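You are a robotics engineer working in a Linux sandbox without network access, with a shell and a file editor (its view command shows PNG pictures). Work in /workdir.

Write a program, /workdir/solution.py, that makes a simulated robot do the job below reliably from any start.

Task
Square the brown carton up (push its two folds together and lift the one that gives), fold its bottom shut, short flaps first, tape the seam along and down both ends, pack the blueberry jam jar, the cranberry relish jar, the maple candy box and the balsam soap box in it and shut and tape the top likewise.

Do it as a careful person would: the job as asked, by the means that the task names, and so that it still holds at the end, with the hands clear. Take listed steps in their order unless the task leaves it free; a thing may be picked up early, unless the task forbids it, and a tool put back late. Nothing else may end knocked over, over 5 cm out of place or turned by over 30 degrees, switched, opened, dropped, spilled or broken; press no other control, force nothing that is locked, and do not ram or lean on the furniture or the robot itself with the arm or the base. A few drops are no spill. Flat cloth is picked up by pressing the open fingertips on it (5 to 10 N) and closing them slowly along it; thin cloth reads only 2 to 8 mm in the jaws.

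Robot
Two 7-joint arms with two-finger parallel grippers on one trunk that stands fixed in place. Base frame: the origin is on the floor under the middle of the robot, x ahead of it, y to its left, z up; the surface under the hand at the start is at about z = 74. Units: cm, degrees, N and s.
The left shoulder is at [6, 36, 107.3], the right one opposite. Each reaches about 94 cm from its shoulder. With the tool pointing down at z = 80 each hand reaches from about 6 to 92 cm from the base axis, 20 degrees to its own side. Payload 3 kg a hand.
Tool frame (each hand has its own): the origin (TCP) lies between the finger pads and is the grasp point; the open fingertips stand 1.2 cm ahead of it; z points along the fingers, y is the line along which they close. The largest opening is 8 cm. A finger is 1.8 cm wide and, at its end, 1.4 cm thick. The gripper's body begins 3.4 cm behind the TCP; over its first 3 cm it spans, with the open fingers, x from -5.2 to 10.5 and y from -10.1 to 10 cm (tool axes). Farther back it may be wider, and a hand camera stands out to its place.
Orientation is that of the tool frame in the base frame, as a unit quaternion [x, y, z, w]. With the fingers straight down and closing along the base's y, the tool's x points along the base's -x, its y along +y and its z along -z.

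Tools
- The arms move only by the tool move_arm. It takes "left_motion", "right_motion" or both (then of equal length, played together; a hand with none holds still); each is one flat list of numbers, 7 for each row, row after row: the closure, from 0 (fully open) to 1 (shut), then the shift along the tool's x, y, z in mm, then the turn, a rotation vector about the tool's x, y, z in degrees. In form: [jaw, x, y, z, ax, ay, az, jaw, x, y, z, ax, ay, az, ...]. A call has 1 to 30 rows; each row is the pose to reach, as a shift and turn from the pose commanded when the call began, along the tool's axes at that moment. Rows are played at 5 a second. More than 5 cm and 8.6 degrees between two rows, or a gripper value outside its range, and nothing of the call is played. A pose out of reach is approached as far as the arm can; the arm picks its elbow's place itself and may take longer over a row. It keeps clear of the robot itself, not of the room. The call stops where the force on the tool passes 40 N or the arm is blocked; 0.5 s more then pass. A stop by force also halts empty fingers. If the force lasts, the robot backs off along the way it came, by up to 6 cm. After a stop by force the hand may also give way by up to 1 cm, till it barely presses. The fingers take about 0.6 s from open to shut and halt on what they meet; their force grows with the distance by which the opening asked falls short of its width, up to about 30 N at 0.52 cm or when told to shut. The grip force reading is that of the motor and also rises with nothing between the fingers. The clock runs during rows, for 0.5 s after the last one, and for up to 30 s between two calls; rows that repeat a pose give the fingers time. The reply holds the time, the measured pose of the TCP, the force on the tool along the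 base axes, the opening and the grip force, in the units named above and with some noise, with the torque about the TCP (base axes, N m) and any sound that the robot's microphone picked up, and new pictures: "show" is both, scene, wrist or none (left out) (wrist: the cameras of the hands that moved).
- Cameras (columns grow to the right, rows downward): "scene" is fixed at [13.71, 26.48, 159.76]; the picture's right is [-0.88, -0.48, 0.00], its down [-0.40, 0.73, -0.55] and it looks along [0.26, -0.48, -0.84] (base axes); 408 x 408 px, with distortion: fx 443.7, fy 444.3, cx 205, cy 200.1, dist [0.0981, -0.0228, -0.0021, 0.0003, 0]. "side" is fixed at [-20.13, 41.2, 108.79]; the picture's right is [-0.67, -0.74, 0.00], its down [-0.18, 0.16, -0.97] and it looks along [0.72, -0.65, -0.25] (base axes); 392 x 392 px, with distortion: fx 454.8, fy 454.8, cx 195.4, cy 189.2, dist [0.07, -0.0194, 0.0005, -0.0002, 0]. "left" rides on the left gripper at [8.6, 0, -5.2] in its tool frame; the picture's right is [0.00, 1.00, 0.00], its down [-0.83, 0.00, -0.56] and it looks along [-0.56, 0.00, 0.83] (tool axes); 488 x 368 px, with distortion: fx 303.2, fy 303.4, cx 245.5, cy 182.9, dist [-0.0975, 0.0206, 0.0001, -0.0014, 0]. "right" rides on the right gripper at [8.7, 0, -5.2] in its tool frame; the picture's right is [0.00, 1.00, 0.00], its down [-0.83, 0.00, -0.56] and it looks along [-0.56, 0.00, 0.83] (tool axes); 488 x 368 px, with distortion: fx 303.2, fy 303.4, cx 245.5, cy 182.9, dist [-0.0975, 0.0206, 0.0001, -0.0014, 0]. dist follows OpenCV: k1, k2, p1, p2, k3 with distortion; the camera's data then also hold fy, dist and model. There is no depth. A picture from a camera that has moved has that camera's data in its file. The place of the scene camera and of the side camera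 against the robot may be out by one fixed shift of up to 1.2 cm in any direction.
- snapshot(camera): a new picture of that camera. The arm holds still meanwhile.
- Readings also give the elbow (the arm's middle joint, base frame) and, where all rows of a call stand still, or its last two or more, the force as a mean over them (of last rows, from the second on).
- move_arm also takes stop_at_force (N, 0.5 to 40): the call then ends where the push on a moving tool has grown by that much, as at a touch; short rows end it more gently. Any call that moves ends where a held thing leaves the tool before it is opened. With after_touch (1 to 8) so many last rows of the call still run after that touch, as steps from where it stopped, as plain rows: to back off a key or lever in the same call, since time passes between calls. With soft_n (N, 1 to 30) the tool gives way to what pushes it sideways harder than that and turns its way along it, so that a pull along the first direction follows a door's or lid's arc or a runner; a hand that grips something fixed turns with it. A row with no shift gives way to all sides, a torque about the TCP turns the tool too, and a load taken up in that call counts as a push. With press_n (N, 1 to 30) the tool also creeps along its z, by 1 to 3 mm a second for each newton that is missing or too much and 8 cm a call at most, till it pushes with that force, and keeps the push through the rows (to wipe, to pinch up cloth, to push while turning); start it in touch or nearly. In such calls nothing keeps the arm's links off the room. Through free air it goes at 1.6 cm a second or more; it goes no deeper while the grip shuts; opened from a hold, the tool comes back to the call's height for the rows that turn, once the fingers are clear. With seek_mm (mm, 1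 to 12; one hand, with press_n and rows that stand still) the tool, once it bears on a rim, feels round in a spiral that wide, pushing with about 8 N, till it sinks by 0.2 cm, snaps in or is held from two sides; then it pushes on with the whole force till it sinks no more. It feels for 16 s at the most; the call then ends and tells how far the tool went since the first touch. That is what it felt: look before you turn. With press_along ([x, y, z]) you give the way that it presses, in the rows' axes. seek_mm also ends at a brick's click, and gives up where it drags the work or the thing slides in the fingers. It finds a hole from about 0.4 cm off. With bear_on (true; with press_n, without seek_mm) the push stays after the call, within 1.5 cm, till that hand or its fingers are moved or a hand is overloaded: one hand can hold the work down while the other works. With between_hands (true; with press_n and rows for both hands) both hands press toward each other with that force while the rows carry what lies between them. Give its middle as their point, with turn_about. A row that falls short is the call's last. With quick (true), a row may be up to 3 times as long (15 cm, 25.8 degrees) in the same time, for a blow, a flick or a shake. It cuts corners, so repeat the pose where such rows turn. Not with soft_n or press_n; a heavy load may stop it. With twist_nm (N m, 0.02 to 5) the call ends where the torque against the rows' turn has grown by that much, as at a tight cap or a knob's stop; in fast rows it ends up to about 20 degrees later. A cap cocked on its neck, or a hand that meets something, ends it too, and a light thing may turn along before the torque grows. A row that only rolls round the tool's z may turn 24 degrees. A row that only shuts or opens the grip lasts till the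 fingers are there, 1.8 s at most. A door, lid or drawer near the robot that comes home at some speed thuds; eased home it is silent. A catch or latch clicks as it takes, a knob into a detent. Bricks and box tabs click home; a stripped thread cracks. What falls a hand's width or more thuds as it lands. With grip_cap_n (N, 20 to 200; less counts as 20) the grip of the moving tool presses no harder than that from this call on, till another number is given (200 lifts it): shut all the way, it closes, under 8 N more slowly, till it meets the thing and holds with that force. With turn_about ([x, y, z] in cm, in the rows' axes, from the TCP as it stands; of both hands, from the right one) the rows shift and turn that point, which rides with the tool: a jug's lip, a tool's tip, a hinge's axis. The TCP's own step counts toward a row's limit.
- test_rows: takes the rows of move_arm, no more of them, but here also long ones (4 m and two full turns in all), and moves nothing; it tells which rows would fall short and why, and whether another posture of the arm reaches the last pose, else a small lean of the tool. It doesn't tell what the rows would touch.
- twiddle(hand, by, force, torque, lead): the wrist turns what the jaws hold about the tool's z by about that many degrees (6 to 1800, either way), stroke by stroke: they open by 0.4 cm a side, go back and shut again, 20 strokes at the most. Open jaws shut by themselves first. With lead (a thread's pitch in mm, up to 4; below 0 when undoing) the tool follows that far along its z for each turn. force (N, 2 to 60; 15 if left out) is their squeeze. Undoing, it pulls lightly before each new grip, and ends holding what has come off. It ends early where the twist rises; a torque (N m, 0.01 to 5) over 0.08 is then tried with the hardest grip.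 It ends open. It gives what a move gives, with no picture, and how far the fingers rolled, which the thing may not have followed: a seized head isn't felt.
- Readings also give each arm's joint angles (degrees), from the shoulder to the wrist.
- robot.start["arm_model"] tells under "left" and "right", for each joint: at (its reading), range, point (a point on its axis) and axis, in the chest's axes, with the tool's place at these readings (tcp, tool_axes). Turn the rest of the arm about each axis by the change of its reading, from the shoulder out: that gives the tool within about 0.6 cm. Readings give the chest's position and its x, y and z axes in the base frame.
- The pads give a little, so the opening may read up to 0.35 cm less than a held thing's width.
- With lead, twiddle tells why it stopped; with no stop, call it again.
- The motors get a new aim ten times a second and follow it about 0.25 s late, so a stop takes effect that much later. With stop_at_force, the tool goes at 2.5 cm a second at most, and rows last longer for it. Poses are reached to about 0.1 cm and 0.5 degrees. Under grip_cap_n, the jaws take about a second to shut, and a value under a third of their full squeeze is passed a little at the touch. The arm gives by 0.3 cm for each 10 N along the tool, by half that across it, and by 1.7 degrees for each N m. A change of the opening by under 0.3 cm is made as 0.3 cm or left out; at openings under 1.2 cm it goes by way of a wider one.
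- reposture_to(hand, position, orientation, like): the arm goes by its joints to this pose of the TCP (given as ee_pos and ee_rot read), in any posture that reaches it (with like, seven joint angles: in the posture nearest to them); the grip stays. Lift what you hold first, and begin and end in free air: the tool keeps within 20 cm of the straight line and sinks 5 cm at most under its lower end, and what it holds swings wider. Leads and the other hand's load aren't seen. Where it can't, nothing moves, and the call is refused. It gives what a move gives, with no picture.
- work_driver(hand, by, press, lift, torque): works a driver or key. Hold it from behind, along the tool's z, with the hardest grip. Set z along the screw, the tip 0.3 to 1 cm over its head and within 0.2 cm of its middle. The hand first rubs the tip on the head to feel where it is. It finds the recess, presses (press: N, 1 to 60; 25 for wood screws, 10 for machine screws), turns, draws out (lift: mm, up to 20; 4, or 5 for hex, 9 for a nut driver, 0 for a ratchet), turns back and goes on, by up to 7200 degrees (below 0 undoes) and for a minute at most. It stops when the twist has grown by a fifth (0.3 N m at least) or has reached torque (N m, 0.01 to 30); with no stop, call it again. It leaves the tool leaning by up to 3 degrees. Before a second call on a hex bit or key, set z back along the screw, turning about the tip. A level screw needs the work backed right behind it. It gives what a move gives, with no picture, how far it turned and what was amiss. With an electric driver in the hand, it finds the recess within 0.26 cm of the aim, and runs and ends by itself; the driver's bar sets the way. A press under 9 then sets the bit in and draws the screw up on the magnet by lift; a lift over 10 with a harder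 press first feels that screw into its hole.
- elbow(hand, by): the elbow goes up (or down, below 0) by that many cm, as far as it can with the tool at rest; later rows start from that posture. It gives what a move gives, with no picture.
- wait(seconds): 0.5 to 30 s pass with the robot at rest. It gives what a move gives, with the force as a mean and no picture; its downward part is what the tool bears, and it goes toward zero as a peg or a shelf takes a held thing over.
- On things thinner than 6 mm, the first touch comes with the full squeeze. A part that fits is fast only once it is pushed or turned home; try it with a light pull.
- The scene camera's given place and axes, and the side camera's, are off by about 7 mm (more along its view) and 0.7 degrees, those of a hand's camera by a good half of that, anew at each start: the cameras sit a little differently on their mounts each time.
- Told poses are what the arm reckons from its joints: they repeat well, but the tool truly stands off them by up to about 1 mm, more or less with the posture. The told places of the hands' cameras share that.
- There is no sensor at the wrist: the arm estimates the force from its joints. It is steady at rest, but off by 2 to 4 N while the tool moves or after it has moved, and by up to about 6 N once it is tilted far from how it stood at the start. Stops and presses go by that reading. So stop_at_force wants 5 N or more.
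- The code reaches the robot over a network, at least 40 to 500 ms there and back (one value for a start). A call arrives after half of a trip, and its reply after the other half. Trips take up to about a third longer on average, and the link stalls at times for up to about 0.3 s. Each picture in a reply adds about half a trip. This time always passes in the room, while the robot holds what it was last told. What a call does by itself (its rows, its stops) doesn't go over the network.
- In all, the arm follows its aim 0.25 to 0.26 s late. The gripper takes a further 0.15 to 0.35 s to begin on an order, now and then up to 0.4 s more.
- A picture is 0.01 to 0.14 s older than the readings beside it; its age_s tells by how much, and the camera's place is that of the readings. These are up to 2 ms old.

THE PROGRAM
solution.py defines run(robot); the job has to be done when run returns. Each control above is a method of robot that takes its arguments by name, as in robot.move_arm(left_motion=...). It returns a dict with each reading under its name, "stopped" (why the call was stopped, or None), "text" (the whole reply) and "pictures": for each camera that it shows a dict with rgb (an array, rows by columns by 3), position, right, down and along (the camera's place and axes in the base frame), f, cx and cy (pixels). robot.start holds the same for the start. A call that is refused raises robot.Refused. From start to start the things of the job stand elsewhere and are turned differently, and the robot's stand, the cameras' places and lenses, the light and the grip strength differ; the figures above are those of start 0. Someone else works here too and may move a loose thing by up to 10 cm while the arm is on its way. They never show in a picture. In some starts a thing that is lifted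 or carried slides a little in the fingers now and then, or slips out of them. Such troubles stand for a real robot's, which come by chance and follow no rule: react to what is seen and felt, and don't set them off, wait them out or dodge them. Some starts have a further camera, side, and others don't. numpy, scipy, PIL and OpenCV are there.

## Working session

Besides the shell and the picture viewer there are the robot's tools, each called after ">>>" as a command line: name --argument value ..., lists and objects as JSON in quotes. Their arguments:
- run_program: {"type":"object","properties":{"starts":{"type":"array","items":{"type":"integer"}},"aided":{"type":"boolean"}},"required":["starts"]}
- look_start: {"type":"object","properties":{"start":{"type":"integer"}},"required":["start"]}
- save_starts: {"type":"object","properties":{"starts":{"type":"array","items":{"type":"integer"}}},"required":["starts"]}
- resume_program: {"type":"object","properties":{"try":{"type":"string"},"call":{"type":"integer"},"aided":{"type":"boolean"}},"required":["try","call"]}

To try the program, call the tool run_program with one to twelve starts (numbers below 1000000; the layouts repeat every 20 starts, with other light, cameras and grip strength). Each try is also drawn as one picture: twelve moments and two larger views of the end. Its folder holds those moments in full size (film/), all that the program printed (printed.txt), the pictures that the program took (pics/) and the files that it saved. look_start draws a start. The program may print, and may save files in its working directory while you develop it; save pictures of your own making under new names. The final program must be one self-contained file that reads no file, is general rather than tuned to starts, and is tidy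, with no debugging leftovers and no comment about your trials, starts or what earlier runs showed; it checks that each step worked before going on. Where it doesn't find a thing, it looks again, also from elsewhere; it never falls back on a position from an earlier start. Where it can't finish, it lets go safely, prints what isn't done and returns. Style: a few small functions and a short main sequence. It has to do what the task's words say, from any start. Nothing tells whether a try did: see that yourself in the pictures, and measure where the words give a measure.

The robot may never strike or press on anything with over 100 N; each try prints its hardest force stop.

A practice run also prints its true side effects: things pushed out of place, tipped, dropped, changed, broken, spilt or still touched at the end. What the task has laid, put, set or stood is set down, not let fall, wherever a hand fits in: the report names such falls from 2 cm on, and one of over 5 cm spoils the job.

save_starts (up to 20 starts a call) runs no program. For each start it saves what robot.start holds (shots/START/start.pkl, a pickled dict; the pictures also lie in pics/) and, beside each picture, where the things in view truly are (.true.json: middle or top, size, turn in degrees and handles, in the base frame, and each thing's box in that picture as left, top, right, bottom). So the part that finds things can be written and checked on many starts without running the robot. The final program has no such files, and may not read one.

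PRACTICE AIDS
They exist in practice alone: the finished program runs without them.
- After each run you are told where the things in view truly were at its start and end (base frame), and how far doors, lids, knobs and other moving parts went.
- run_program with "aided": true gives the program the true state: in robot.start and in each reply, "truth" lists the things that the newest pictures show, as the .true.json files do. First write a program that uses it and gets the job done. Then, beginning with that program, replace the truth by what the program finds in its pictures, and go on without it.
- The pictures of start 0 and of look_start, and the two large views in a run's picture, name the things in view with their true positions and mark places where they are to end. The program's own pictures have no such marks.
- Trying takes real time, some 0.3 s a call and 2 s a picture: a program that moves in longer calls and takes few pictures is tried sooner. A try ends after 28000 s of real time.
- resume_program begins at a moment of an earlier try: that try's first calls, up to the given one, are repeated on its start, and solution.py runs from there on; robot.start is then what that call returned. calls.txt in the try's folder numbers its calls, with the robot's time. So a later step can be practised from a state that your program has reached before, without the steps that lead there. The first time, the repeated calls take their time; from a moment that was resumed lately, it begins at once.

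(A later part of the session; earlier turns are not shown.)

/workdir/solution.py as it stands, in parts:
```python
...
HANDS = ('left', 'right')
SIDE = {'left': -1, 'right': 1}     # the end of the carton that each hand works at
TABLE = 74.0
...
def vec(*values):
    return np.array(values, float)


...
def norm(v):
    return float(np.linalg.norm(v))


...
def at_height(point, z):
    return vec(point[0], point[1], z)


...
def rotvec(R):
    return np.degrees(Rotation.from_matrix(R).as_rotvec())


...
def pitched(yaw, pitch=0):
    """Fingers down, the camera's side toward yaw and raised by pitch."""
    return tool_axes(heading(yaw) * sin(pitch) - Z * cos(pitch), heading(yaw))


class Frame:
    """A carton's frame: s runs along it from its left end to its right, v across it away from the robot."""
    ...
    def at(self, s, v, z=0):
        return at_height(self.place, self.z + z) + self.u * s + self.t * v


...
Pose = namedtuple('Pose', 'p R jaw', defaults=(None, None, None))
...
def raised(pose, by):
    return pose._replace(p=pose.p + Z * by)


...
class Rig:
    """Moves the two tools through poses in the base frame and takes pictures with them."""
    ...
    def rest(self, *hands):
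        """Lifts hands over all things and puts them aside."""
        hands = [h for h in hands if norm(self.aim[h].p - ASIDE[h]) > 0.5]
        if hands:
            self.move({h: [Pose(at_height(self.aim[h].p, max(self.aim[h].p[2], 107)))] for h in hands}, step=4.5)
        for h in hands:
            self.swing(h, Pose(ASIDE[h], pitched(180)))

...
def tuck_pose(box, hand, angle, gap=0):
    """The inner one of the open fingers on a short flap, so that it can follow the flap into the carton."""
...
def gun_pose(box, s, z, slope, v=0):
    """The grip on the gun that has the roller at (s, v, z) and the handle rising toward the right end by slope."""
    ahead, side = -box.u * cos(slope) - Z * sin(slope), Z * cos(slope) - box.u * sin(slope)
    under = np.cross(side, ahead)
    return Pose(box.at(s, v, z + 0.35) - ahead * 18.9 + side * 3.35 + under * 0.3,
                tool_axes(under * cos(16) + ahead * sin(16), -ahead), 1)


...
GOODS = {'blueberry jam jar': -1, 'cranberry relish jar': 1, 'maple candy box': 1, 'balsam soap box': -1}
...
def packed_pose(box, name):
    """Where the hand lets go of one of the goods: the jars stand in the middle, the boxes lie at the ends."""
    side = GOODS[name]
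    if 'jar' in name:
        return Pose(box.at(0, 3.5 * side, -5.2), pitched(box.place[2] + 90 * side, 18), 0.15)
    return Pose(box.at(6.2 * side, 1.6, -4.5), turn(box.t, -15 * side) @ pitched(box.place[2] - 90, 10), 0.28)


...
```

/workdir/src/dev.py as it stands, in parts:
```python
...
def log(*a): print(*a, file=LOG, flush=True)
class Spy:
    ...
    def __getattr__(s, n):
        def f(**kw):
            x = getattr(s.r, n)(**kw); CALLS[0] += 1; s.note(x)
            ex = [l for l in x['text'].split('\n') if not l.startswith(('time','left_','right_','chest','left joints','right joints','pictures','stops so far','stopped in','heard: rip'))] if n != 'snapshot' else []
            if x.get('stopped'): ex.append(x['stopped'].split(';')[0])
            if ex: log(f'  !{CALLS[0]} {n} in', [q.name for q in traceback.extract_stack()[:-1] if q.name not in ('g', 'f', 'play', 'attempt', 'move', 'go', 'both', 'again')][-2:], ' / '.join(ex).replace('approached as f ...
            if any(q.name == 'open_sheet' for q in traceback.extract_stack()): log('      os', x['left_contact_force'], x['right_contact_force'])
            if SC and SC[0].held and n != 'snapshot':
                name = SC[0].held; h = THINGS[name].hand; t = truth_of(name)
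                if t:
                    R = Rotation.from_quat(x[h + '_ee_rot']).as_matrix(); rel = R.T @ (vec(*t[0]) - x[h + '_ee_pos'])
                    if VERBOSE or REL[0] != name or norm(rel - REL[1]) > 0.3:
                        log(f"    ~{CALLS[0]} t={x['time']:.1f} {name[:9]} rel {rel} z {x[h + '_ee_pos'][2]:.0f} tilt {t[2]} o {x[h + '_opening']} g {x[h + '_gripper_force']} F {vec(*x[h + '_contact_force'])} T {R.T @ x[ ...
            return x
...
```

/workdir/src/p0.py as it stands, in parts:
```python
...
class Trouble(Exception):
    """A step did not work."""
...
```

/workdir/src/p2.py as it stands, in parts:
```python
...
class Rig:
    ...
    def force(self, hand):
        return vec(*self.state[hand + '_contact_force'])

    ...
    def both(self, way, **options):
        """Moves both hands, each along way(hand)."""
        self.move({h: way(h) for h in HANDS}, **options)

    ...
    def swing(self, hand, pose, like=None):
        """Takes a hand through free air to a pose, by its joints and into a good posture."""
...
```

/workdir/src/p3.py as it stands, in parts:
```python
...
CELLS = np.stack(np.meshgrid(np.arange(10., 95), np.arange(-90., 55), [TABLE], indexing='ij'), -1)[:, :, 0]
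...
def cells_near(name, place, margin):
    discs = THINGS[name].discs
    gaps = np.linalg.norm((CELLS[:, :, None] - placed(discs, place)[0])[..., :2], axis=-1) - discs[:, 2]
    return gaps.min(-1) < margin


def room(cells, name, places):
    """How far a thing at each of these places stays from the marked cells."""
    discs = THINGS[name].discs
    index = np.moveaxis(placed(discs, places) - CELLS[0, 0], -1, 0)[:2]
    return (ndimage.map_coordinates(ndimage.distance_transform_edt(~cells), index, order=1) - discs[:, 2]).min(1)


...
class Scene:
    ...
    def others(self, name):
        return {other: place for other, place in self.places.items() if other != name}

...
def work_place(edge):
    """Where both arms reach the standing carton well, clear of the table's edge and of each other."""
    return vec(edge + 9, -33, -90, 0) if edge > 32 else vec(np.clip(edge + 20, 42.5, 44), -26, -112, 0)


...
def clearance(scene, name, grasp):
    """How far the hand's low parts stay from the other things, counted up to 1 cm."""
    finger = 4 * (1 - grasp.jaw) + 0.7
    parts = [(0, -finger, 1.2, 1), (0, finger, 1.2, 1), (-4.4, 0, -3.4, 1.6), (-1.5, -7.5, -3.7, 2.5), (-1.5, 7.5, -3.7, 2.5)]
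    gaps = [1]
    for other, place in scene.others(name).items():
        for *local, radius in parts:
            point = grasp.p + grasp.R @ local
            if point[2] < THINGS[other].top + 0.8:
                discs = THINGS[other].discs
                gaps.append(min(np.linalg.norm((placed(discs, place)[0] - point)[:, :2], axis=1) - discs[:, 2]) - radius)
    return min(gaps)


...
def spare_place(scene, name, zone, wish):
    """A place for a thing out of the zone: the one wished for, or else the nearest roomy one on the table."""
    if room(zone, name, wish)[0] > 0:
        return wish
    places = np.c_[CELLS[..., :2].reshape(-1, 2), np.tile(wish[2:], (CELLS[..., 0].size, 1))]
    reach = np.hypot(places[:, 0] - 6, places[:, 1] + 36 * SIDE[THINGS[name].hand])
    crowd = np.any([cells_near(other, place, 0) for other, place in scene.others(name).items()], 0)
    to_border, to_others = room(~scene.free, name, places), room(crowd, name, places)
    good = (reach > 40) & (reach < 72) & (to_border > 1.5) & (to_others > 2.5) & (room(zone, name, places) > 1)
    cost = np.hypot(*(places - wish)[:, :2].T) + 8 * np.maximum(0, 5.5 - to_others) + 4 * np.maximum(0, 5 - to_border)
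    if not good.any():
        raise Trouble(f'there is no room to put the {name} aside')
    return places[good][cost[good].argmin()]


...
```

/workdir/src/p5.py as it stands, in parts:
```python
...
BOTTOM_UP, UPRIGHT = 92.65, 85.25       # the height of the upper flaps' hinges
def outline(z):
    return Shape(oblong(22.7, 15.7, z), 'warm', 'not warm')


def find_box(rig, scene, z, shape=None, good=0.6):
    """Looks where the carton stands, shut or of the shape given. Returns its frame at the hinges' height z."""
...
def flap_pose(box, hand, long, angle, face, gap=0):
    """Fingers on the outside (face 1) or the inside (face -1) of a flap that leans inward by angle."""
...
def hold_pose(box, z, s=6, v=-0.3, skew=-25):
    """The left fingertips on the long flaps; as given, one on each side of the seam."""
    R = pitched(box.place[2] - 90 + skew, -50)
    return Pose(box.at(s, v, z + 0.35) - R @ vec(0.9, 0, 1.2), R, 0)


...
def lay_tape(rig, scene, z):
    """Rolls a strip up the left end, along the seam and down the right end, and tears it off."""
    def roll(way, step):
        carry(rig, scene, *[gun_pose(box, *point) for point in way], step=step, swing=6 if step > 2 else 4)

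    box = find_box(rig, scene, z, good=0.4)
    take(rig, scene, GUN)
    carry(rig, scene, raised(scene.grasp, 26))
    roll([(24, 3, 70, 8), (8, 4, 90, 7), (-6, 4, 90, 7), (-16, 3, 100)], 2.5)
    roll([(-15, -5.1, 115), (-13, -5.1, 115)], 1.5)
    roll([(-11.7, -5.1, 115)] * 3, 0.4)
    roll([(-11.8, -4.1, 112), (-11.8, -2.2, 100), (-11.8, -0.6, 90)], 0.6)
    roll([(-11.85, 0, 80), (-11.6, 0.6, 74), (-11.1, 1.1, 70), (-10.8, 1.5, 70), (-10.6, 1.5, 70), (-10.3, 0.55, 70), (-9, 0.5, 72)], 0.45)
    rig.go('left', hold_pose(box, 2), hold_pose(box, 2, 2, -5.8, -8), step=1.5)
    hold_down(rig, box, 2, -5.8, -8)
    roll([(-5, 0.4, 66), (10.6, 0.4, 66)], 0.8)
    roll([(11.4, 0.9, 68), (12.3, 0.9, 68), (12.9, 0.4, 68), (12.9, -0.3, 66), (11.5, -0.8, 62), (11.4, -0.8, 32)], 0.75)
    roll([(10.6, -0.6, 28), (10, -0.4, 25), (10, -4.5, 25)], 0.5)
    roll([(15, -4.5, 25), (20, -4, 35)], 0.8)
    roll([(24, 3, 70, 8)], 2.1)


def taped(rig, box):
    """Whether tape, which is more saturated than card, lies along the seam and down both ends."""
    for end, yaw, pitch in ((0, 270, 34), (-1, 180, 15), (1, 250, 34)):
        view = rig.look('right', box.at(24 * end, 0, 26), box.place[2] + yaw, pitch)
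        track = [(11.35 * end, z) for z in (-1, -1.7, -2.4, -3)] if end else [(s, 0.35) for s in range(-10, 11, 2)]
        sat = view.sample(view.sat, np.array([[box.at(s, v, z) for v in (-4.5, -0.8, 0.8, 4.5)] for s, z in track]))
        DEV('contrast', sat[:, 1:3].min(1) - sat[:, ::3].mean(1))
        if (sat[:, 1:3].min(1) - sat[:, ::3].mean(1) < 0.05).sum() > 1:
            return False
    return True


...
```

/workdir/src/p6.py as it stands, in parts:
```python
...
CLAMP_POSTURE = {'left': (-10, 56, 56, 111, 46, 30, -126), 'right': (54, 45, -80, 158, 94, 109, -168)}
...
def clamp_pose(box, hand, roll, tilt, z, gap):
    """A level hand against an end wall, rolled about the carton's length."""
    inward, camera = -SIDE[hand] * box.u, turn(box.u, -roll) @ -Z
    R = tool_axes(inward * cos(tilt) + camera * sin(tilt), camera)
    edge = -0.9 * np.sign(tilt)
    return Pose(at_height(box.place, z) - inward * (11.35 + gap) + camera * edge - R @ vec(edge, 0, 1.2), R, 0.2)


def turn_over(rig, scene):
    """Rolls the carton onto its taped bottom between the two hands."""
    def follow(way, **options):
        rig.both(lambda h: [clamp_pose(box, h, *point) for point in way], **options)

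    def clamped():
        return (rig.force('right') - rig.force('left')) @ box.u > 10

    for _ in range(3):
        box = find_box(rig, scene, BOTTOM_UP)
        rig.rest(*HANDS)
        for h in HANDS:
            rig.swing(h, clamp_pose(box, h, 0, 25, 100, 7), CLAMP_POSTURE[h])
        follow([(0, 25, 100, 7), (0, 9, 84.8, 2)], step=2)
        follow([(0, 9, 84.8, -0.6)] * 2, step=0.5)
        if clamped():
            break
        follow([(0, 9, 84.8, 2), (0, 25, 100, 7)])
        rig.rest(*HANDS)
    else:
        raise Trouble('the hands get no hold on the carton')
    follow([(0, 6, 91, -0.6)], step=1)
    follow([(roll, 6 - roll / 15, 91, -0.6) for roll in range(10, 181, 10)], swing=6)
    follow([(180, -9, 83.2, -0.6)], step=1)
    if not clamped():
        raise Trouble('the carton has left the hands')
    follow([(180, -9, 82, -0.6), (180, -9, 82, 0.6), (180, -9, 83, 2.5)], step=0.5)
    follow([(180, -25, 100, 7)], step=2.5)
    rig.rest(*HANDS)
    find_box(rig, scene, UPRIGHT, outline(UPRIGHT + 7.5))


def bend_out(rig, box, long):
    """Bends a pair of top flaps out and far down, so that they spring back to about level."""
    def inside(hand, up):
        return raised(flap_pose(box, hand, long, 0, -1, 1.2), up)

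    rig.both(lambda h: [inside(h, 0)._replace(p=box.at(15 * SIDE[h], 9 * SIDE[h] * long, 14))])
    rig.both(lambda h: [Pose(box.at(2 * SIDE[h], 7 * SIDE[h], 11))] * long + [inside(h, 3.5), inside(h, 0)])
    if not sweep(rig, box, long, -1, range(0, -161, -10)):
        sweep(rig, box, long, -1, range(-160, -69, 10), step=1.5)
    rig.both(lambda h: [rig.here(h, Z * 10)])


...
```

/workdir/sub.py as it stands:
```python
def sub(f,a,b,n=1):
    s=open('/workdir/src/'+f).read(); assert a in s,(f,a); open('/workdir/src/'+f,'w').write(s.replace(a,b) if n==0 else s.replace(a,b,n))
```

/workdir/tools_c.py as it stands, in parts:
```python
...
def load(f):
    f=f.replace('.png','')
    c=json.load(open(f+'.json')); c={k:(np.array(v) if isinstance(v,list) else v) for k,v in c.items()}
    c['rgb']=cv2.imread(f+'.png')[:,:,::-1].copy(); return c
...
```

View /workdir/tmp/a.png

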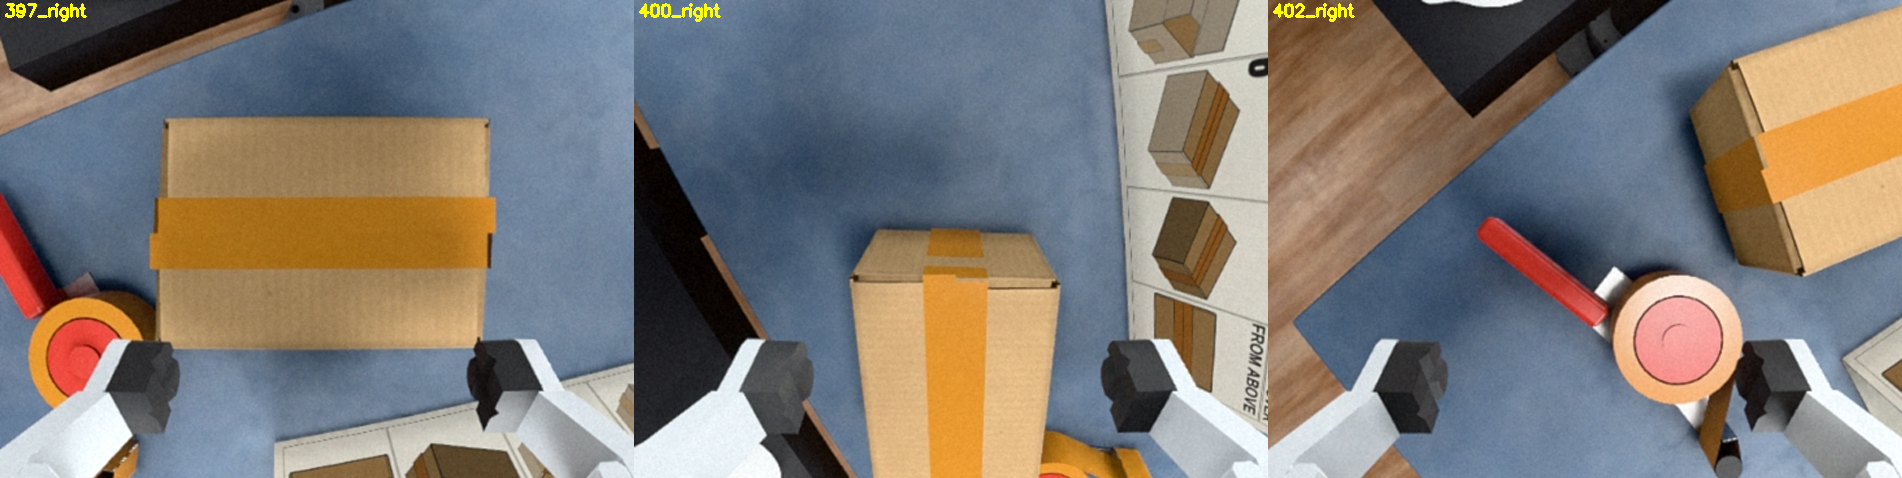

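```bash
cd /workdir && python3 - <<'EOF'
from sub import sub
sub('p3.py', '''    crowd = np.any([cells_near(other, place, 0) for other, place in scene.others(name).items()], 0)
    to_border, to_others = room(~scene.free, name, places), room(crowd, name, places)
''', '''    to_border = room(~scene.free, name, places)
    to_others = np.min([room(cells_near(*other, 0), name, places) for other in scene.others(name).items()], 0, initial=99)
''')
sub('p3.py', '''    """How far the hand's low parts stay from the other things, counted up to 1 cm."""''', '''    """How far the hand's low parts stay from the other things, counted up to 1 cm; less if the wrist leans off the table."""''')
sub('p3.py', '''    gaps = [1]
''', '''    wrist = at_height(grasp.p - grasp.R[:, 2] * 20, TABLE)
    behind = ~scene.free & (CELLS[..., 0] > scene.edge + 30)
    gaps = [-1 if behind[np.linalg.norm(CELLS - wrist, axis=-1) < 1].any() else 1]
''')
sub('p5.py', '''    roll([(-11.7, -5.1, 115)] * 3, 0.4)
    roll([(-11.8, -4.1, 112), (-11.8, -2.2, 100), (-11.8, -0.6, 90)], 0.6)
''', '''    roll([(-11.2, -5.1, 115)] * 3, 0.4)
    roll([(-11.25, -4.1, 112), (-11.4, -2.2, 100), (-11.7, -0.6, 90)], 0.6)
''')
sub('p5.py', "for z in (-1, -1.7, -2.4, -3)]", "for z in (-1.2, -1.9, -2.6, -3.3)]")
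sub('p5.py', "if (sat[:, 1:3].min(1) - sat[:, ::3].mean(1) < 0.05).sum() > 1:", "if (sat[:, 1:3].min(1) - sat[:, ::3].mean(1)).min() < 0.05:")
EOF
cat > src/t3.py <<'EOF'

def test(rig, ways):
    rows = rig.rows(ways, 400, 170); m = {}
    for h, poses in rows.items():
        p, R, _ = rig.aim[h]
        m[h + '_motion'] = [float(v) for q in poses for v in (q.jaw, *(R.T @ (q.p - p) * 10), *rotvec(R.T @ q.R))]
    return rig.robot.test_rows(**m)
def run(robot):
    rig = Rig(robot); rig.rest(*HANDS)
    first = True
    for x, y, yaw in [(44,-26,-112)] + [(50, y, yaw) for yaw in (-90, -100, -110) for y in (-22, -27, -32, -37)]:
        for z, start in ((BOTTOM_UP, 0), (UPRIGHT, -90)):
            box = Frame(vec(x, y, yaw, 0), z)
            def beside(hand, out, up):
                pose = flap_pose(box, hand, True, start, 1, 1.2)
                return pose._replace(p=pose.p + box.t * SIDE[hand] * out * (start < 0) + Z * up)
            w = {h: [beside(h, 0, 0)._replace(p=box.at(13 * SIDE[h], 13 * SIDE[h], 11.5)), beside(h, 2.5, 5), beside(h, 2.5, 0), beside(h, 0, 0)] + [flap_pose(box, h, True, a, 1) for a in [*range(start, 81, 20), 96]] for h in HANDS}
            e = w['left'][-1]
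            w['left'] += [raised(e, 3), hold_pose(box, 2.5, v=-1), hold_pose(box, -1)]
            r = test(rig, w)
            if first: log(r); first = False
            log(x, y, yaw, z, 'LONG', r['text'][:400].replace('\n', ' / '))
EOF
cat src/p[0-7].py src/dev.py src/t3.py > solution.py
```

```text
(no output)
```

>>> run_program --starts '[86]'

```text
start 86: the program ran to its end; ended at 10 s after 29 calls; force stops 0; side effects: none; picture: runs/052_start86/film.png
truly, at the start (base frame, cm): brown carton middle [61.3, -20.5, 74.2], turned -106.0 degrees; blueberry jam jar middle [73.5, 4.1, 76.8], turned 84.0 degrees; brown carton inside top [56.5, -19.1, 81.8], turned -106.0 degrees; cranberry relish jar middle [73.7, 14.0, 76.8], turned -109.0 degrees; maple candy box middle [60.0, 3.6, 75.5], turned 170.0 degrees; balsam soap box middle [55.7, 18.1, 75.5], turned 60.0 degrees; brown carton back wall middle [57.3, -34.9, 75.1], turned to 178.0 degrees (shut 90.0, open 0.0); brown carton back top flap middle [66.3, -37.4, 75.1], turned to 0.0 degrees (shut 90.0, open 0.0); brown carton front top flap middle [70.4, -23.0, 74.2], turned to 0.0 degrees (shut 90.0, open 0.0); brown carton back bottom flap middle [48.2, -32.3, 75.1], turned to 0.0 degrees (shut 90.0, open 0.0); brown carton left wall middle [62.3, -17.1, 74.8], turned to 2.0 degrees (shut 90.0, open 0.0); brown carton left top flap middle [70.9, -19.5, 74.8], turned to 0.0 degrees (shut 90.0, open 0.0); brown carton right bottom flap middle [47.6, -35.8, 74.4], turned to -0.0 degrees (shut 90.0, open 0.0); brown carton front bottom flap middle [52.3, -17.9, 74.2], turned to 0.0 degrees (shut 90.0, open 0.0); brown carton left bottom flap middle [53.6, -14.6, 74.8],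 turned to 0.0 degrees (shut 90.0, open 0.0); red tape gun middle [65.5, -55.4, 76.9], turned 10.0 degrees
truly, at the end (base frame, cm): brown carton middle [61.3, -20.5, 74.2], turned -106.0 degrees; blueberry jam jar middle [73.5, 4.1, 76.8], turned 84.0 degrees; brown carton inside top [56.5, -19.1, 81.8], turned -106.0 degrees; cranberry relish jar middle [73.7, 14.0, 76.8], turned -109.0 degrees; maple candy box middle [60.0, 3.6, 75.5], turned 170.0 degrees; balsam soap box middle [55.7, 18.1, 75.5], turned 60.0 degrees; red tape gun middle [65.5, -55.4, 76.9], turned 10.0 degrees; brown carton right bottom flap middle [47.6, -35.8, 74.4], turned to -0.0 degrees (shut 90.0, open 0.0); brown carton right wall middle [56.3, -38.3, 74.4], turned to 2.0 degrees (shut 90.0, open 0.0); brown carton back bottom flap middle [48.2, -32.3, 75.1], turned to 0.0 degrees (shut 90.0, open 0.0); brown carton back wall middle [57.3, -34.9, 75.1], turned to 178.0 degrees (shut 90.0, open 0.0); brown carton right top flap middle [65.0, -40.7, 74.4], turned to -0.0 degrees (shut 90.0, open 0.0); brown carton back top flap middle [66.3, -37.4, 75.1], turned to 0.0 degrees (shut 90.0, open 0.0)
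truly, parts that move: brown carton back wall turns from 90 (shut) to 0 (open) degrees: 178 at the start, 178 to 178 on the way, 178 at the end; brown carton back top flap turns from 90 (shut) to 0 (open) degrees: 0 at the start, 0 to 0 on the way, 0 at the end; brown carton front top flap turns from 90 (shut) to 0 (open) degrees: 0 at the start, 0 to 0 on the way, 0 at the end; brown carton back bottom flap turns from 90 (shut) to 0 (open) degrees: 0 at the start, 0 to 0 on the way, 0 at the end; brown carton left wall turns from 90 (shut) to 0 (open) degrees: 2 at the start, 2 to 2 on the way, 2 at the end; brown carton left top flap turns from 90 (shut) to 0 (open) degrees: 0 at the start, 0 to 0 on the way, 0 at the end; brown carton right bottom flap turns from 90 (shut) to 0 (open) degrees: -0 at the start, -0 to -0 on the way, -0 at the end; brown carton front bottom flap turns from 90 (shut) to 0 (open) degrees: 0 at the start, 0 to 0 on the way, 0 at the end
```

```bash
cd /workdir && cut -c1-420 runs/052_start86/log.txt
```

```text
{'stopped': None, 'text': 'every row is in reach', 'every row is in reach': '', 'pictures': {}}
44 -26 -112 92.65 LONG every row is in reach
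44 -26 -112 85.25 LONG every row is in reach
50 -22 -90 92.65 LONG every row is in reach
50 -22 -90 85.25 LONG every row is in reach
50 -27 -90 92.65 LONG left hand would fall short: row 2 (row 2: the arm would meet the other arm; short by 3.8 cm and 0.0 degrees; another posture of the arm reaches the last pose)
50 -27 -90 85.25 LONG every row is in reach
50 -32 -90 92.65 LONG left hand would fall short: row 2 (row 2: the arm would meet the other arm; short by 8.6 cm and 0.0 degrees; another posture of the arm reaches the last pose)
50 -32 -90 85.25 LONG every row is in reach
50 -37 -90 92.65 LONG left hand would fall short: row 1, 2, 9, 10, 11, 12 (row 1: the arm would meet the other arm; short by 2.2 cm and 1.0 degrees; another posture of the arm reaches the last pose)
50 -37 -90 85.25 LONG left hand would fall short: row 2, 13, 14, 15, 16 (row 2: the arm would meet the other arm; short by 0.9 cm and 0.0 degrees; another posture of the arm reaches the last pose) / right hand would fall short: row 2 (row 2: the arm would meet the other arm; short by 2.1 cm and 0.0 degrees; another posture of the arm reaches the last pose)
50 -22 -100 92.65 LONG every row is in reach
50 -22 -100 85.25 LONG every row is in reach
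50 -27 -100 92.65 LONG every row is in reach
50 -27 -100 85.25 LONG every row is in reach
50 -32 -100 92.65 LONG every row is in reach
50 -32 -100 85.25 LONG every row is in reach
50 -37 -100 92.65 LONG left hand would fall short: row 2 (row 2: the arm would meet the other arm; short by 7.5 cm and 0.0 degrees; another posture of the arm reaches the last pose)
50 -37 -100 85.25 LONG every row is in reach
50 -22 -110 92.65 LONG every row is in reach
50 -22 -110 85.25 LONG every row is in reach
50 -27 -110 92.65 LONG every row is in reach
50 -27 -110 85.25 LONG every row is in reach
50 -32 -110 92.65 LONG every row is in reach
50 -32 -110 85.25 LONG every row is in reach
50 -37 -110 92.65 LONG every row is in reach
50 -37 -110 85.25 LONG every row is in reach
```

```bash
cd /workdir && cat > src/t3.py <<'EOF'

import re
def test(rig, ways):
    n = max(map(len, ways.values())); ways = {h: w + [w[-1]] * (n - len(w)) for h, w in ways.items()}
    rows = rig.rows(ways, 400, 170); m = {}
    for h, poses in rows.items():
        p, R, _ = rig.aim[h]
        m[h + '_motion'] = [float(v) for q in poses for v in (q.jaw, *(R.T @ (q.p - p) * 10), *rotvec(R.T @ q.R))]
    try: t = rig.robot.test_rows(**m)['text']
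    except rig.robot.Refused as e: return 'REF ' + str(e)[:80]
    if t.startswith('every'): return ''
    return re.sub(r'hand would fall short: |the arm would |; another.*?\)| and [0-9.]+ degrees|short by ', '', t).replace('\n', ' / ')[:130]
def run(robot):
    rig = Rig(robot); rig.rest(*HANDS)
    C = [(43.3,-13.8,-104),(44,-20,-108),(44,-26,-112),(44,-26,-105),(42.5,-26,-112),(42.5,-29,-116)] + [(x, y, yaw) for x in (48, 51) for yaw in (-95, -103, -111) for y in (-25, -30, -35)]
    for x, y, yaw in C:
        out = []
        for z, start in ((BOTTOM_UP, 0), (UPRIGHT, -90)):
            box = Frame(vec(x, y, yaw, 0), z); T = {}
            def beside(hand, out, up):
                pose = flap_pose(box, hand, True, start, 1, 1.2)
                return pose._replace(p=pose.p + box.t * SIDE[hand] * out * (start < 0) + Z * up)
            w = {h: [beside(h, 0, 0)._replace(p=box.at(13 * SIDE[h], 13 * SIDE[h], 11.5)), beside(h, 2.5, 5), beside(h, 2.5, 0), beside(h, 0, 0)] + [flap_pose(box, h, True, a, 1) for a in [*range(start, 81, 20), 96]] for h in HANDS}
            w['left'] += [raised(w['left'][-1], 3), hold_pose(box, 2.5, v=-1), hold_pose(box, -1)]
            T['long'] = w
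            T['short'] = {h: [raised(tuck_pose(box, h, 0, 3), 8)] + [tuck_pose(box, h, a) for a in (0, 45, 77, 79, 120, 158)] for h in HANDS}
            g = Pose(vec(57, -61, 103), pitched(190, -15), 1)
            G = [(24, 3, 70, 8), (8, 4, 90, 7), (-6, 4, 90, 7), (-16, 3, 100), (-15, -5.1, 115), (-11.2, -5.1, 115), (-11.7, -0.6, 90), (-10.3, 0.55, 70), (-9, 0.5, 72)]
            G2 = [(-5, 0.4, 66), (10.6, 0.4, 66), (12.9, 0.4, 68), (11.4, -0.8, 32), (10, -4.5, 25), (20, -4, 35), (24, 3, 70, 8)]
            T['tape'] = {'right': [g, g, g] + [gun_pose(box, *q) for q in G + G[-1:] + G2], 'left': [beside('left', 0, 0), flap_pose(box, 'left', True, 90, 1)] + [hold_pose(box, -1)] * (len(G) + 1) + [hold_pose(box, -1, 2, -5.8, -8)]}
            if start:
                def inside(hand, up): return raised(flap_pose(box, hand, long, 0, -1, 1.2), up)
                for long in (False, True):
                    T[f'bend{long:d}'] = {h: [inside(h, 0)._replace(p=box.at(15 * SIDE[h], 9 * SIDE[h] * long, 14))] + [Pose(box.at(2 * SIDE[h], 7 * SIDE[h], 11))] * long + [inside(h, 3.5), inside(h, 0)] + [flap_pose(box, h, long, a, -1) for a in range(-20, -161, -20)] for h in HANDS}
                T['raise'] = {h: [raised(flap_pose(box, h, False, -90, 1, 3), 12)] + [flap_pose(box, h, False, a, 1) for a in (-90, -45, 0, 30, 55)] for h in HANDS}
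                for n in GOODS: T[n[:5]] = {'left': [Pose(vec(50, 0, 95), pitched(80, 18)), raised(packed_pose(box, n), 14), packed_pose(box, n)]}
            for k, w in T.items():
                r = test(rig, w)
                if r: out.append(f"\n    {'top' if start else 'bot'} {k}: {r}")
        log(x, y, yaw, *out)
EOF
cat src/p[0-7].py src/dev.py src/t3.py > solution.py
```

```text
(no output)
```

>>> run_program --starts '[86]'

```text
start 86: the program ran to its end; ended at 60 s after 315 calls; force stops 0; side effects: none; picture: runs/053_start86/film.png
truly, at the start (base frame, cm): brown carton middle [61.3, -20.5, 74.2], turned -106.0 degrees; blueberry jam jar middle [73.5, 4.1, 76.8], turned 84.0 degrees; brown carton inside top [56.5, -19.1, 81.8], turned -106.0 degrees; cranberry relish jar middle [73.7, 14.0, 76.8], turned -109.0 degrees; maple candy box middle [60.0, 3.6, 75.5], turned 170.0 degrees; balsam soap box middle [55.7, 18.1, 75.5], turned 60.0 degrees; brown carton back wall middle [57.3, -34.9, 75.1], turned to 178.0 degrees (shut 90.0, open 0.0); brown carton back top flap middle [66.3, -37.4, 75.1], turned to 0.0 degrees (shut 90.0, open 0.0); brown carton front top flap middle [70.4, -23.0, 74.2], turned to 0.0 degrees (shut 90.0, open 0.0); brown carton back bottom flap middle [48.2, -32.3, 75.1], turned to 0.0 degrees (shut 90.0, open 0.0); brown carton left wall middle [62.3, -17.1, 74.8], turned to 2.0 degrees (shut 90.0, open 0.0); brown carton left top flap middle [70.9, -19.5, 74.8], turned to 0.0 degrees (shut 90.0, open 0.0); brown carton right bottom flap middle [47.6, -35.8, 74.4], turned to -0.0 degrees (shut 90.0, open 0.0); brown carton front bottom flap middle [52.3, -17.9, 74.2], turned to 0.0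 degrees (shut 90.0, open 0.0); brown carton left bottom flap middle [53.6, -14.6, 74.8], turned to 0.0 degrees (shut 90.0, open 0.0); red tape gun middle [65.5, -55.4, 76.9], turned 10.0 degrees
truly, at the end (base frame, cm): brown carton middle [61.3, -20.5, 74.2], turned -106.0 degrees; blueberry jam jar middle [73.5, 4.1, 76.8], turned 84.0 degrees; brown carton inside top [56.5, -19.1, 81.8], turned -106.0 degrees; cranberry relish jar middle [73.7, 14.0, 76.8], turned -109.0 degrees; maple candy box middle [60.0, 3.6, 75.5], turned 170.0 degrees; balsam soap box middle [55.7, 18.1, 75.5], turned 60.0 degrees; red tape gun middle [65.5, -55.4, 76.9], turned 10.0 degrees; brown carton right bottom flap middle [47.6, -35.8, 74.4], turned to -0.0 degrees (shut 90.0, open 0.0); brown carton right wall middle [56.3, -38.3, 74.4], turned to 2.0 degrees (shut 90.0, open 0.0); brown carton back bottom flap middle [48.2, -32.3, 75.1], turned to 0.0 degrees (shut 90.0, open 0.0); brown carton back wall middle [57.3, -34.9, 75.1], turned to 178.0 degrees (shut 90.0, open 0.0); brown carton right top flap middle [65.0, -40.7, 74.4], turned to -0.0 degrees (shut 90.0, open 0.0); brown carton back top flap middle [66.3, -37.4, 75.1], turned to 0.0 degrees (shut 90.0, open 0.0)
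truly, parts that move: brown carton back wall turns from 90 (shut) to 0 (open) degrees: 178 at the start, 178 to 178 on the way, 178 at the end; brown carton back top flap turns from 90 (shut) to 0 (open) degrees: 0 at the start, 0 to 0 on the way, 0 at the end; brown carton front top flap turns from 90 (shut) to 0 (open) degrees: 0 at the start, 0 to 0 on the way, 0 at the end; brown carton back bottom flap turns from 90 (shut) to 0 (open) degrees: 0 at the start, 0 to 0 on the way, 0 at the end; brown carton left wall turns from 90 (shut) to 0 (open) degrees: 2 at the start, 2 to 2 on the way, 2 at the end; brown carton left top flap turns from 90 (shut) to 0 (open) degrees: 0 at the start, 0 to 0 on the way, 0 at the end; brown carton right bottom flap turns from 90 (shut) to 0 (open) degrees: -0 at the start, -0 to -0 on the way, -0 at the end; brown carton front bottom flap turns from 90 (shut) to 0 (open) degrees: 0 at the start, 0 to 0 on the way, 0 at the end
```

```bash
cd /workdir && cut -c1-170 runs/053_start86/log.txt
```

```text
43.3 -13.8 -104 
    top cranb: left row 2, 3 (row 2: joint 7 at its end (1 is at the shoulder); 2.9 cm
44 -20 -108 
    top cranb: left row 2, 3 (row 2: joint 7 at its end (1 is at the shoulder); 4.3 cm
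44 -26 -112 
    top cranb: left row 2, 3 (row 2: joint 7 at its end (1 is at the shoulder); 5.8 cm
44 -26 -105 
    top cranb: left row 2, 3 (row 2: joint 7 at its end (1 is at the shoulder); 6.1 cm
42.5 -26 -112 
    top cranb: left row 2, 3 (row 2: joint 7 at its end (1 is at the shoulder); 5.8 cm
42.5 -29 -116 
    top cranb: left row 2, 3 (row 2: joint 7 at its end (1 is at the shoulder); 6.5 cm
48 -25 -95 
    bot tape: right row 8 (row 8: meet the other arm; 2.4 cm 
    top cranb: left row 2, 3 (row 2: joint 7 at its end (1 is at the shoulder); 6.3 cm
48 -30 -95 
    top cranb: left row 2, 3 (row 2: joint 7 at its end (1 is at the shoulder); 8.0 cm 
    top maple: left row 2, 3 (row 2: the arm is stretched; 4.1 cm; no clear posture reaches the last pose from here; it does with the tool turned 
    top balsa: left row 2, 3 (row 2: the arm is stretched; 1.3 cm; no clear posture reaches the last pose from here; it does with the tool turned
48 -35 -95 
    bot long: left row 2 (row 2: meet the other arm; 8.0 cm 
    bot tape: right row 4, 5, 8, 20 (row 4: the arm is stretched; 1.4 cm; no clear posture reaches the last pose from here; it does with the too 
    top blueb: left row 2, 3 (row 2: the arm is stretched; 7.5 cm; no clear posture reaches the last pose from here; it does with the tool turned 
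    top cranb: left row 2, 3 (row 2: joint 7 at its end (1 is at the shoulder); 9.8 cm; no clear posture reaches the last pose from here; it does 
    top maple: left row 2, 3 (row 2: the arm is stretched; 12.0 cm; no clear posture reaches the last pose from here) 
    top balsa: left row 2, 3 (row 2: the arm is stretched; 6.2 cm; no clear posture reaches the last pose from here; it does with the tool turned
48 -25 -103 
    bot tape: right row 8 (row 8: meet the other arm; 1.2 cm 
    top cranb: left row 2, 3 (row 2: joint 7 at its end (1 is at the shoulder); 5.9 cm
48 -30 -103 
    top cranb: left row 2, 3 (row 2: joint 7 at its end (1 is at the shoulder); 7.5 cm 
    top maple: left row 2, 3 (row 2: the arm is stretched; 4.8 cm; no clear posture reaches the last pose from here; it does with the tool turned 
    top balsa: left row 2, 3 (row 2: the arm is stretched; 2.0 cm; no clear posture reaches the last pose from here; it does with the tool turned
48 -35 -103 
    top blueb: left row 2, 3 (row 2: the arm is stretched; 7.5 cm; no clear posture reaches the last pose from here; it does with the tool turned 
    top cranb: left row 2, 3 (row 2: joint 7 at its end (1 is at the shoulder); 9.3 cm; no clear posture reaches the last pose from here) 
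    top maple: left row 2, 3 (row 2: the arm is stretched; 12.3 cm; no clear posture reaches the last pose from here) 
    top balsa: left row 2, 3 (row 2: the arm is stretched; 6.7 cm; no clear posture reaches the last pose from here; it does with the tool turned
48 -25 -111 
    bot tape: right row 8 (row 8: meet the other arm; 1.2 cm 
    top cranb: left row 2, 3 (row 2: joint 7 at its end (1 is at the shoulder); 5.5 cm
48 -30 -111 
    top blueb: left row 2 (row 2: the arm is stretched; 1.0 cm; no clear posture reaches the last pose from here; it does with the tool turned by 
    top cranb: left row 2, 3 (row 2: joint 7 at its end (1 is at the shoulder); 7.0 cm 
    top maple: left row 2, 3 (row 2: the arm is stretched; 5.4 cm; no clear posture reaches the last pose from here; it does with the tool turned 
    top balsa: left row 2, 3 (row 2: the arm is stretched; 2.5 cm; no clear posture reaches the last pose from here; it does with the tool turned
48 -35 -111 
    top blueb: left row 2, 3 (row 2: the arm is stretched; 7.6 cm; no clear posture reaches the last pose from here; it does with the tool turned 
    top cranb: left row 2, 3 (row 2: joint 7 at its end (1 is at the shoulder); 8.8 cm; no clear posture reaches the last pose from here) 
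    top maple: left row 2, 3 (row 2: the arm is stretched; 12.5 cm; no clear posture reaches the last pose from here) 
    top balsa: left row 2, 3 (row 2: the arm is stretched; 7.1 cm; no clear posture reaches the last pose from here)
51 -25 -95 
    bot tape: right row 4, 5, 6, 7, 8, 9, 20 (row 4: the arm is stretched; 1.5 cm; no clear posture reaches the last pose from here) 
    top tape: right row 8 (row 8: meet the other arm; 4.7 cm 
    top cranb: left row 2, 3 (row 2: joint 7 at its end (1 is at the shoulder); 6.4 cm
51 -30 -95 
    bot long: left row 2 (row 2: meet the other arm; 4.0 cm 
    bot tape: right row 4, 5, 6, 7, 8, 9, 20 (row 4: the arm is stretched; 2.1 cm; no clear posture reaches the last pose from here) 
    top tape: right row 4, 8, 20 (row 4: the arm is stretched; 0.4 cm; no clear posture reaches the last pose from here; it does with the tool t 
    top blueb: left row 2, 3 (row 2: the arm is stretched; 3.2 cm; no clear posture reaches the last pose from here; it does with the tool turned 
    top cranb: left row 2, 3 (row 2: joint 7 at its end (1 is at the shoulder); 8.0 cm 
    top maple: left row 2, 3 (row 2: the arm is stretched; 7.6 cm; no clear posture reaches the last pose from here) 
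    top balsa: left row 2, 3 (row 2: the arm is stretched; 3.2 cm; no clear posture reaches the last pose from here; it does with the tool turned
51 -35 -95 
    bot long: left row 2 (row 2: meet the other arm; 8.6 cm 
    bot tape: right row 4, 5, 6, 8, 20 (row 4: the arm is stretched; 2.8 cm; no clear posture reaches the last pose from here) 
    top tape: right row 4, 5, 8, 20 (row 4: the arm is stretched; 0.8 cm; no clear posture reaches the last pose from here; it does with the too 
    top blueb: left row 2, 3 (row 2: the arm is stretched; 9.7 cm; no clear posture reaches the last pose from here) 
    top cranb: left row 2, 3 (row 2: joint 7 at its end (1 is at the shoulder); 9.9 cm; no clear posture reaches the last pose from here) 
    top maple: left row 2, 3 (row 2: the arm is stretched; 14.3 cm; no clear posture reaches the last pose from here) 
    top balsa: left row 2, 3 (row 2: the arm is stretched; 7.8 cm; no clear posture reaches the last pose from here)
51 -25 -103 
    bot tape: right row 6, 7, 8, 9 (row 6: the arm is stretched; 3.2 cm 
    top tape: right row 8, 9 (row 8: meet the other arm; 7.3 cm 
    top cranb: left row 2, 3 (row 2: joint 7 at its end (1 is at the shoulder); 6.0 cm
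51 -30 -103 
    bot tape: right row 6, 8, 9, 20 (row 6: meet the other arm; 12.8 cm 
    top tape: right row 8 (row 8: meet the other arm; 2.4 cm 
    top blueb: left row 2, 3 (row 2: the arm is stretched; 3.5 cm; no clear posture reaches the last pose from here; it does with the tool turned 
    top cranb: left row 2, 3 (row 2: joint 7 at its end (1 is at the shoulder); 7.6 cm 
    top maple: left row 2, 3 (row 2: the arm is stretched; 7.9 cm; no clear posture reaches the last pose from here) 
    top balsa: left row 2, 3 (row 2: the arm is stretched; 3.8 cm; no clear posture reaches the last pose from here; it does with the tool turned
51 -35 -103 
    bot long: left row 2 (row 2: meet the other arm; 3.4 cm 
    bot tape: right row 4, 5, 6, 8, 20 (row 4: the arm is stretched; 1.7 cm; no clear posture reaches the last pose from here; it does with the  
    top tape: right row 20 (row 20: the arm is stretched; 0.4 cm; no clear posture reaches the last pose from here; it does with the tool turned 
    top blueb: left row 2, 3 (row 2: the arm is stretched; 9.6 cm; no clear posture reaches the last pose from here) 
    top cranb: left row 2, 3 (row 2: joint 7 at its end (1 is at the shoulder); 9.5 cm; no clear posture reaches the last pose from here) 
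    top maple: left row 2, 3 (row 2: the arm is stretched; 14.6 cm; no clear posture reaches the last pose from here) 
    top balsa: left row 2, 3 (row 2: the arm is stretched; 8.2 cm; no clear posture reaches the last pose from here)
51 -25 -111 
    bot tape: right row 7, 8, 9 (row 7: the arm is stretched; 1.0 cm 
    top tape: right row 8, 9 (row 8: the arm is stretched; 7.2 cm 
    top cranb: left row 2, 3 (row 2: joint 7 at its end (1 is at the shoulder); 5.5 cm
51 -30 -111 
    bot tape: right row 8, 9 (row 8: meet the other arm; 8.5 cm 
    top tape: right row 8 (row 8: meet the other arm; 3.7 cm 
    top blueb: left row 2, 3 (row 2: the arm is stretched; 3.8 cm; no clear posture reaches the last pose from here; it does with the tool turned 
    top cranb: left row 2, 3 (row 2: joint 7 at its end (1 is at the shoulder); 7.1 cm 
    top maple: left row 2, 3 (row 2: the arm is stretched; 8.4 cm; no clear posture reaches the last pose from here) 
    top balsa: left row 2, 3 (row 2: the arm is stretched; 4.2 cm; no clear posture reaches the last pose from here; it does with the tool turned
51 -35 -111 
    bot tape: right row 8 (row 8: meet the other arm; 6.1 cm 
    top tape: right row 8 (row 8: meet the other arm; 1.2 cm 
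    top blueb: left row 2, 3 (row 2: the arm is stretched; 9.5 cm; no clear posture reaches the last pose from here) 
    top cranb: left row 2, 3 (row 2: joint 7 at its end (1 is at the shoulder); 8.9 cm; no clear posture reaches the last pose from here) 
    top maple: left row 2, 3 (row 2: the arm is stretched; 14.7 cm; no clear posture reaches the last pose from here) 
    top balsa: left row 2, 3 (row 2: the arm is stretched; 8.6 cm; no clear posture reaches the last pose from here)
```

```bash
cd /workdir && python3 - <<'EOF'
from sub import sub
sub('p3.py', '''    return vec(edge + 9, -33, -90, 0) if edge > 32 else vec(np.clip(edge + 20, 42.5, 44), -26, -112, 0)
''', '''    return vec(np.clip(edge + 20, 42.5, 44), -25, -112, 0) + max(0, edge - 37.5) * vec(1, -1.25, 2.5, 0)
''')
sub('p5.py', '''        return pose._replace(p=pose.p + box.t * SIDE[hand] * out * (start < 0) + Z * up)
''', '''        return pose._replace(p=pose.p + (box.t * SIDE[hand] * out + Z * up) * (start < 0))
''')
s=open('src/p6.py').read()
a=s.index('def turn_over'); b=s.index('def bend_out')
s=s[:a]+'''def turn_over(rig, scene):
    """Rolls the carton onto its taped bottom between the two hands, and sets it where the left hand reaches into it."""
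    def follow(way, **options):
        rig.both(lambda h: [clamp_pose(box, h, *point) for point in way], **options)

    def clamped():
        return (rig.force('right') - rig.force('left')) @ box.u > 10

    for _ in range(3):
        box = find_box(rig, scene, BOTTOM_UP)
        rig.rest(*HANDS)
        for h in HANDS:
            rig.swing(h, clamp_pose(box, h, 0, 25, 100, 7), CLAMP_POSTURE[h])
        follow([(0, 25, 100, 7), (0, 9, 84.8, 2)], step=2)
        follow([(0, 9, 84.8, -0.6)] * 2, step=0.5)
        if clamped():
            break
        follow([(0, 9, 84.8, 2), (0, 25, 100, 7)])
        rig.rest(*HANDS)
    else:
        raise Trouble('the hands get no hold on the carton')
    follow([(0, 6, 91, -0.6)], step=1)
    scene.carton = vec(scene.work[0], -24, scene.work[2], 0)
    box = Frame(scene.carton, UPRIGHT)
    follow([(0, 6, 91, -0.6)], step=1, swing=2)
    follow([(roll, 6 - roll / 15, 91, -0.6) for roll in range(10, 181, 10)], swing=6)
    follow([(180, -9, 83.2, -0.6)], step=1)
    if not clamped():
        raise Trouble('the carton has left the hands')
    follow([(180, -9, 82, -0.6), (180, -9, 82, 0.6), (180, -9, 83, 2.5)], step=0.5)
    follow([(180, -25, 100, 7)], step=2.5)
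    rig.rest(*HANDS)
    find_box(rig, scene, UPRIGHT, outline(UPRIGHT + 7.5))


'''+s[b:]
open('src/p6.py','w').write(s)
sub('dev.py', "            if any(q.name == 'open_sheet' for q in traceback.extract_stack()): log('      os', x['left_contact_force'], x['right_contact_force'])\n", """            for h in HANDS if n == 'move_arm' else ():
                if h + '_motion' in kw:
                    q = np.array(x[h + '_joint angles']); lo, hi = np.array(s.start['arm_model'][h]['range']).T; m = np.minimum(q - lo, hi - q)
                    if m.min() < 4: log(f'      lim {CALLS[0]}', h, f'j{m.argmin() + 1}={q[m.argmin()]:.0f}', [f.name for f in traceback.extract_stack()[:-1] if f.name not in ('g', 'f', 'play', 'attempt', 'move', 'go', 'both', 'again', 'carry', 'follow')][-1])
""")
EOF
./mkd.sh; python3 -c "
import pickle; S=pickle.load(open('shots/14/start.pkl','rb')); print(S['arm_model']['left']['range'],S['arm_model']['right']['range'])"
```

```text
[[-164.0, 164.0], [-99.0, 99.0], [-164.0, 164.0], [6.0, 174.0], [-164.0, 164.0], [-33.0, 179.0], [-209.0, 119.0]] [[-164.0, 164.0], [-99.0, 99.0], [-164.0, 164.0], [6.0, 174.0], [-164.0, 164.0], [-33.0, 179.0], [-209.0, 119.0]]
```

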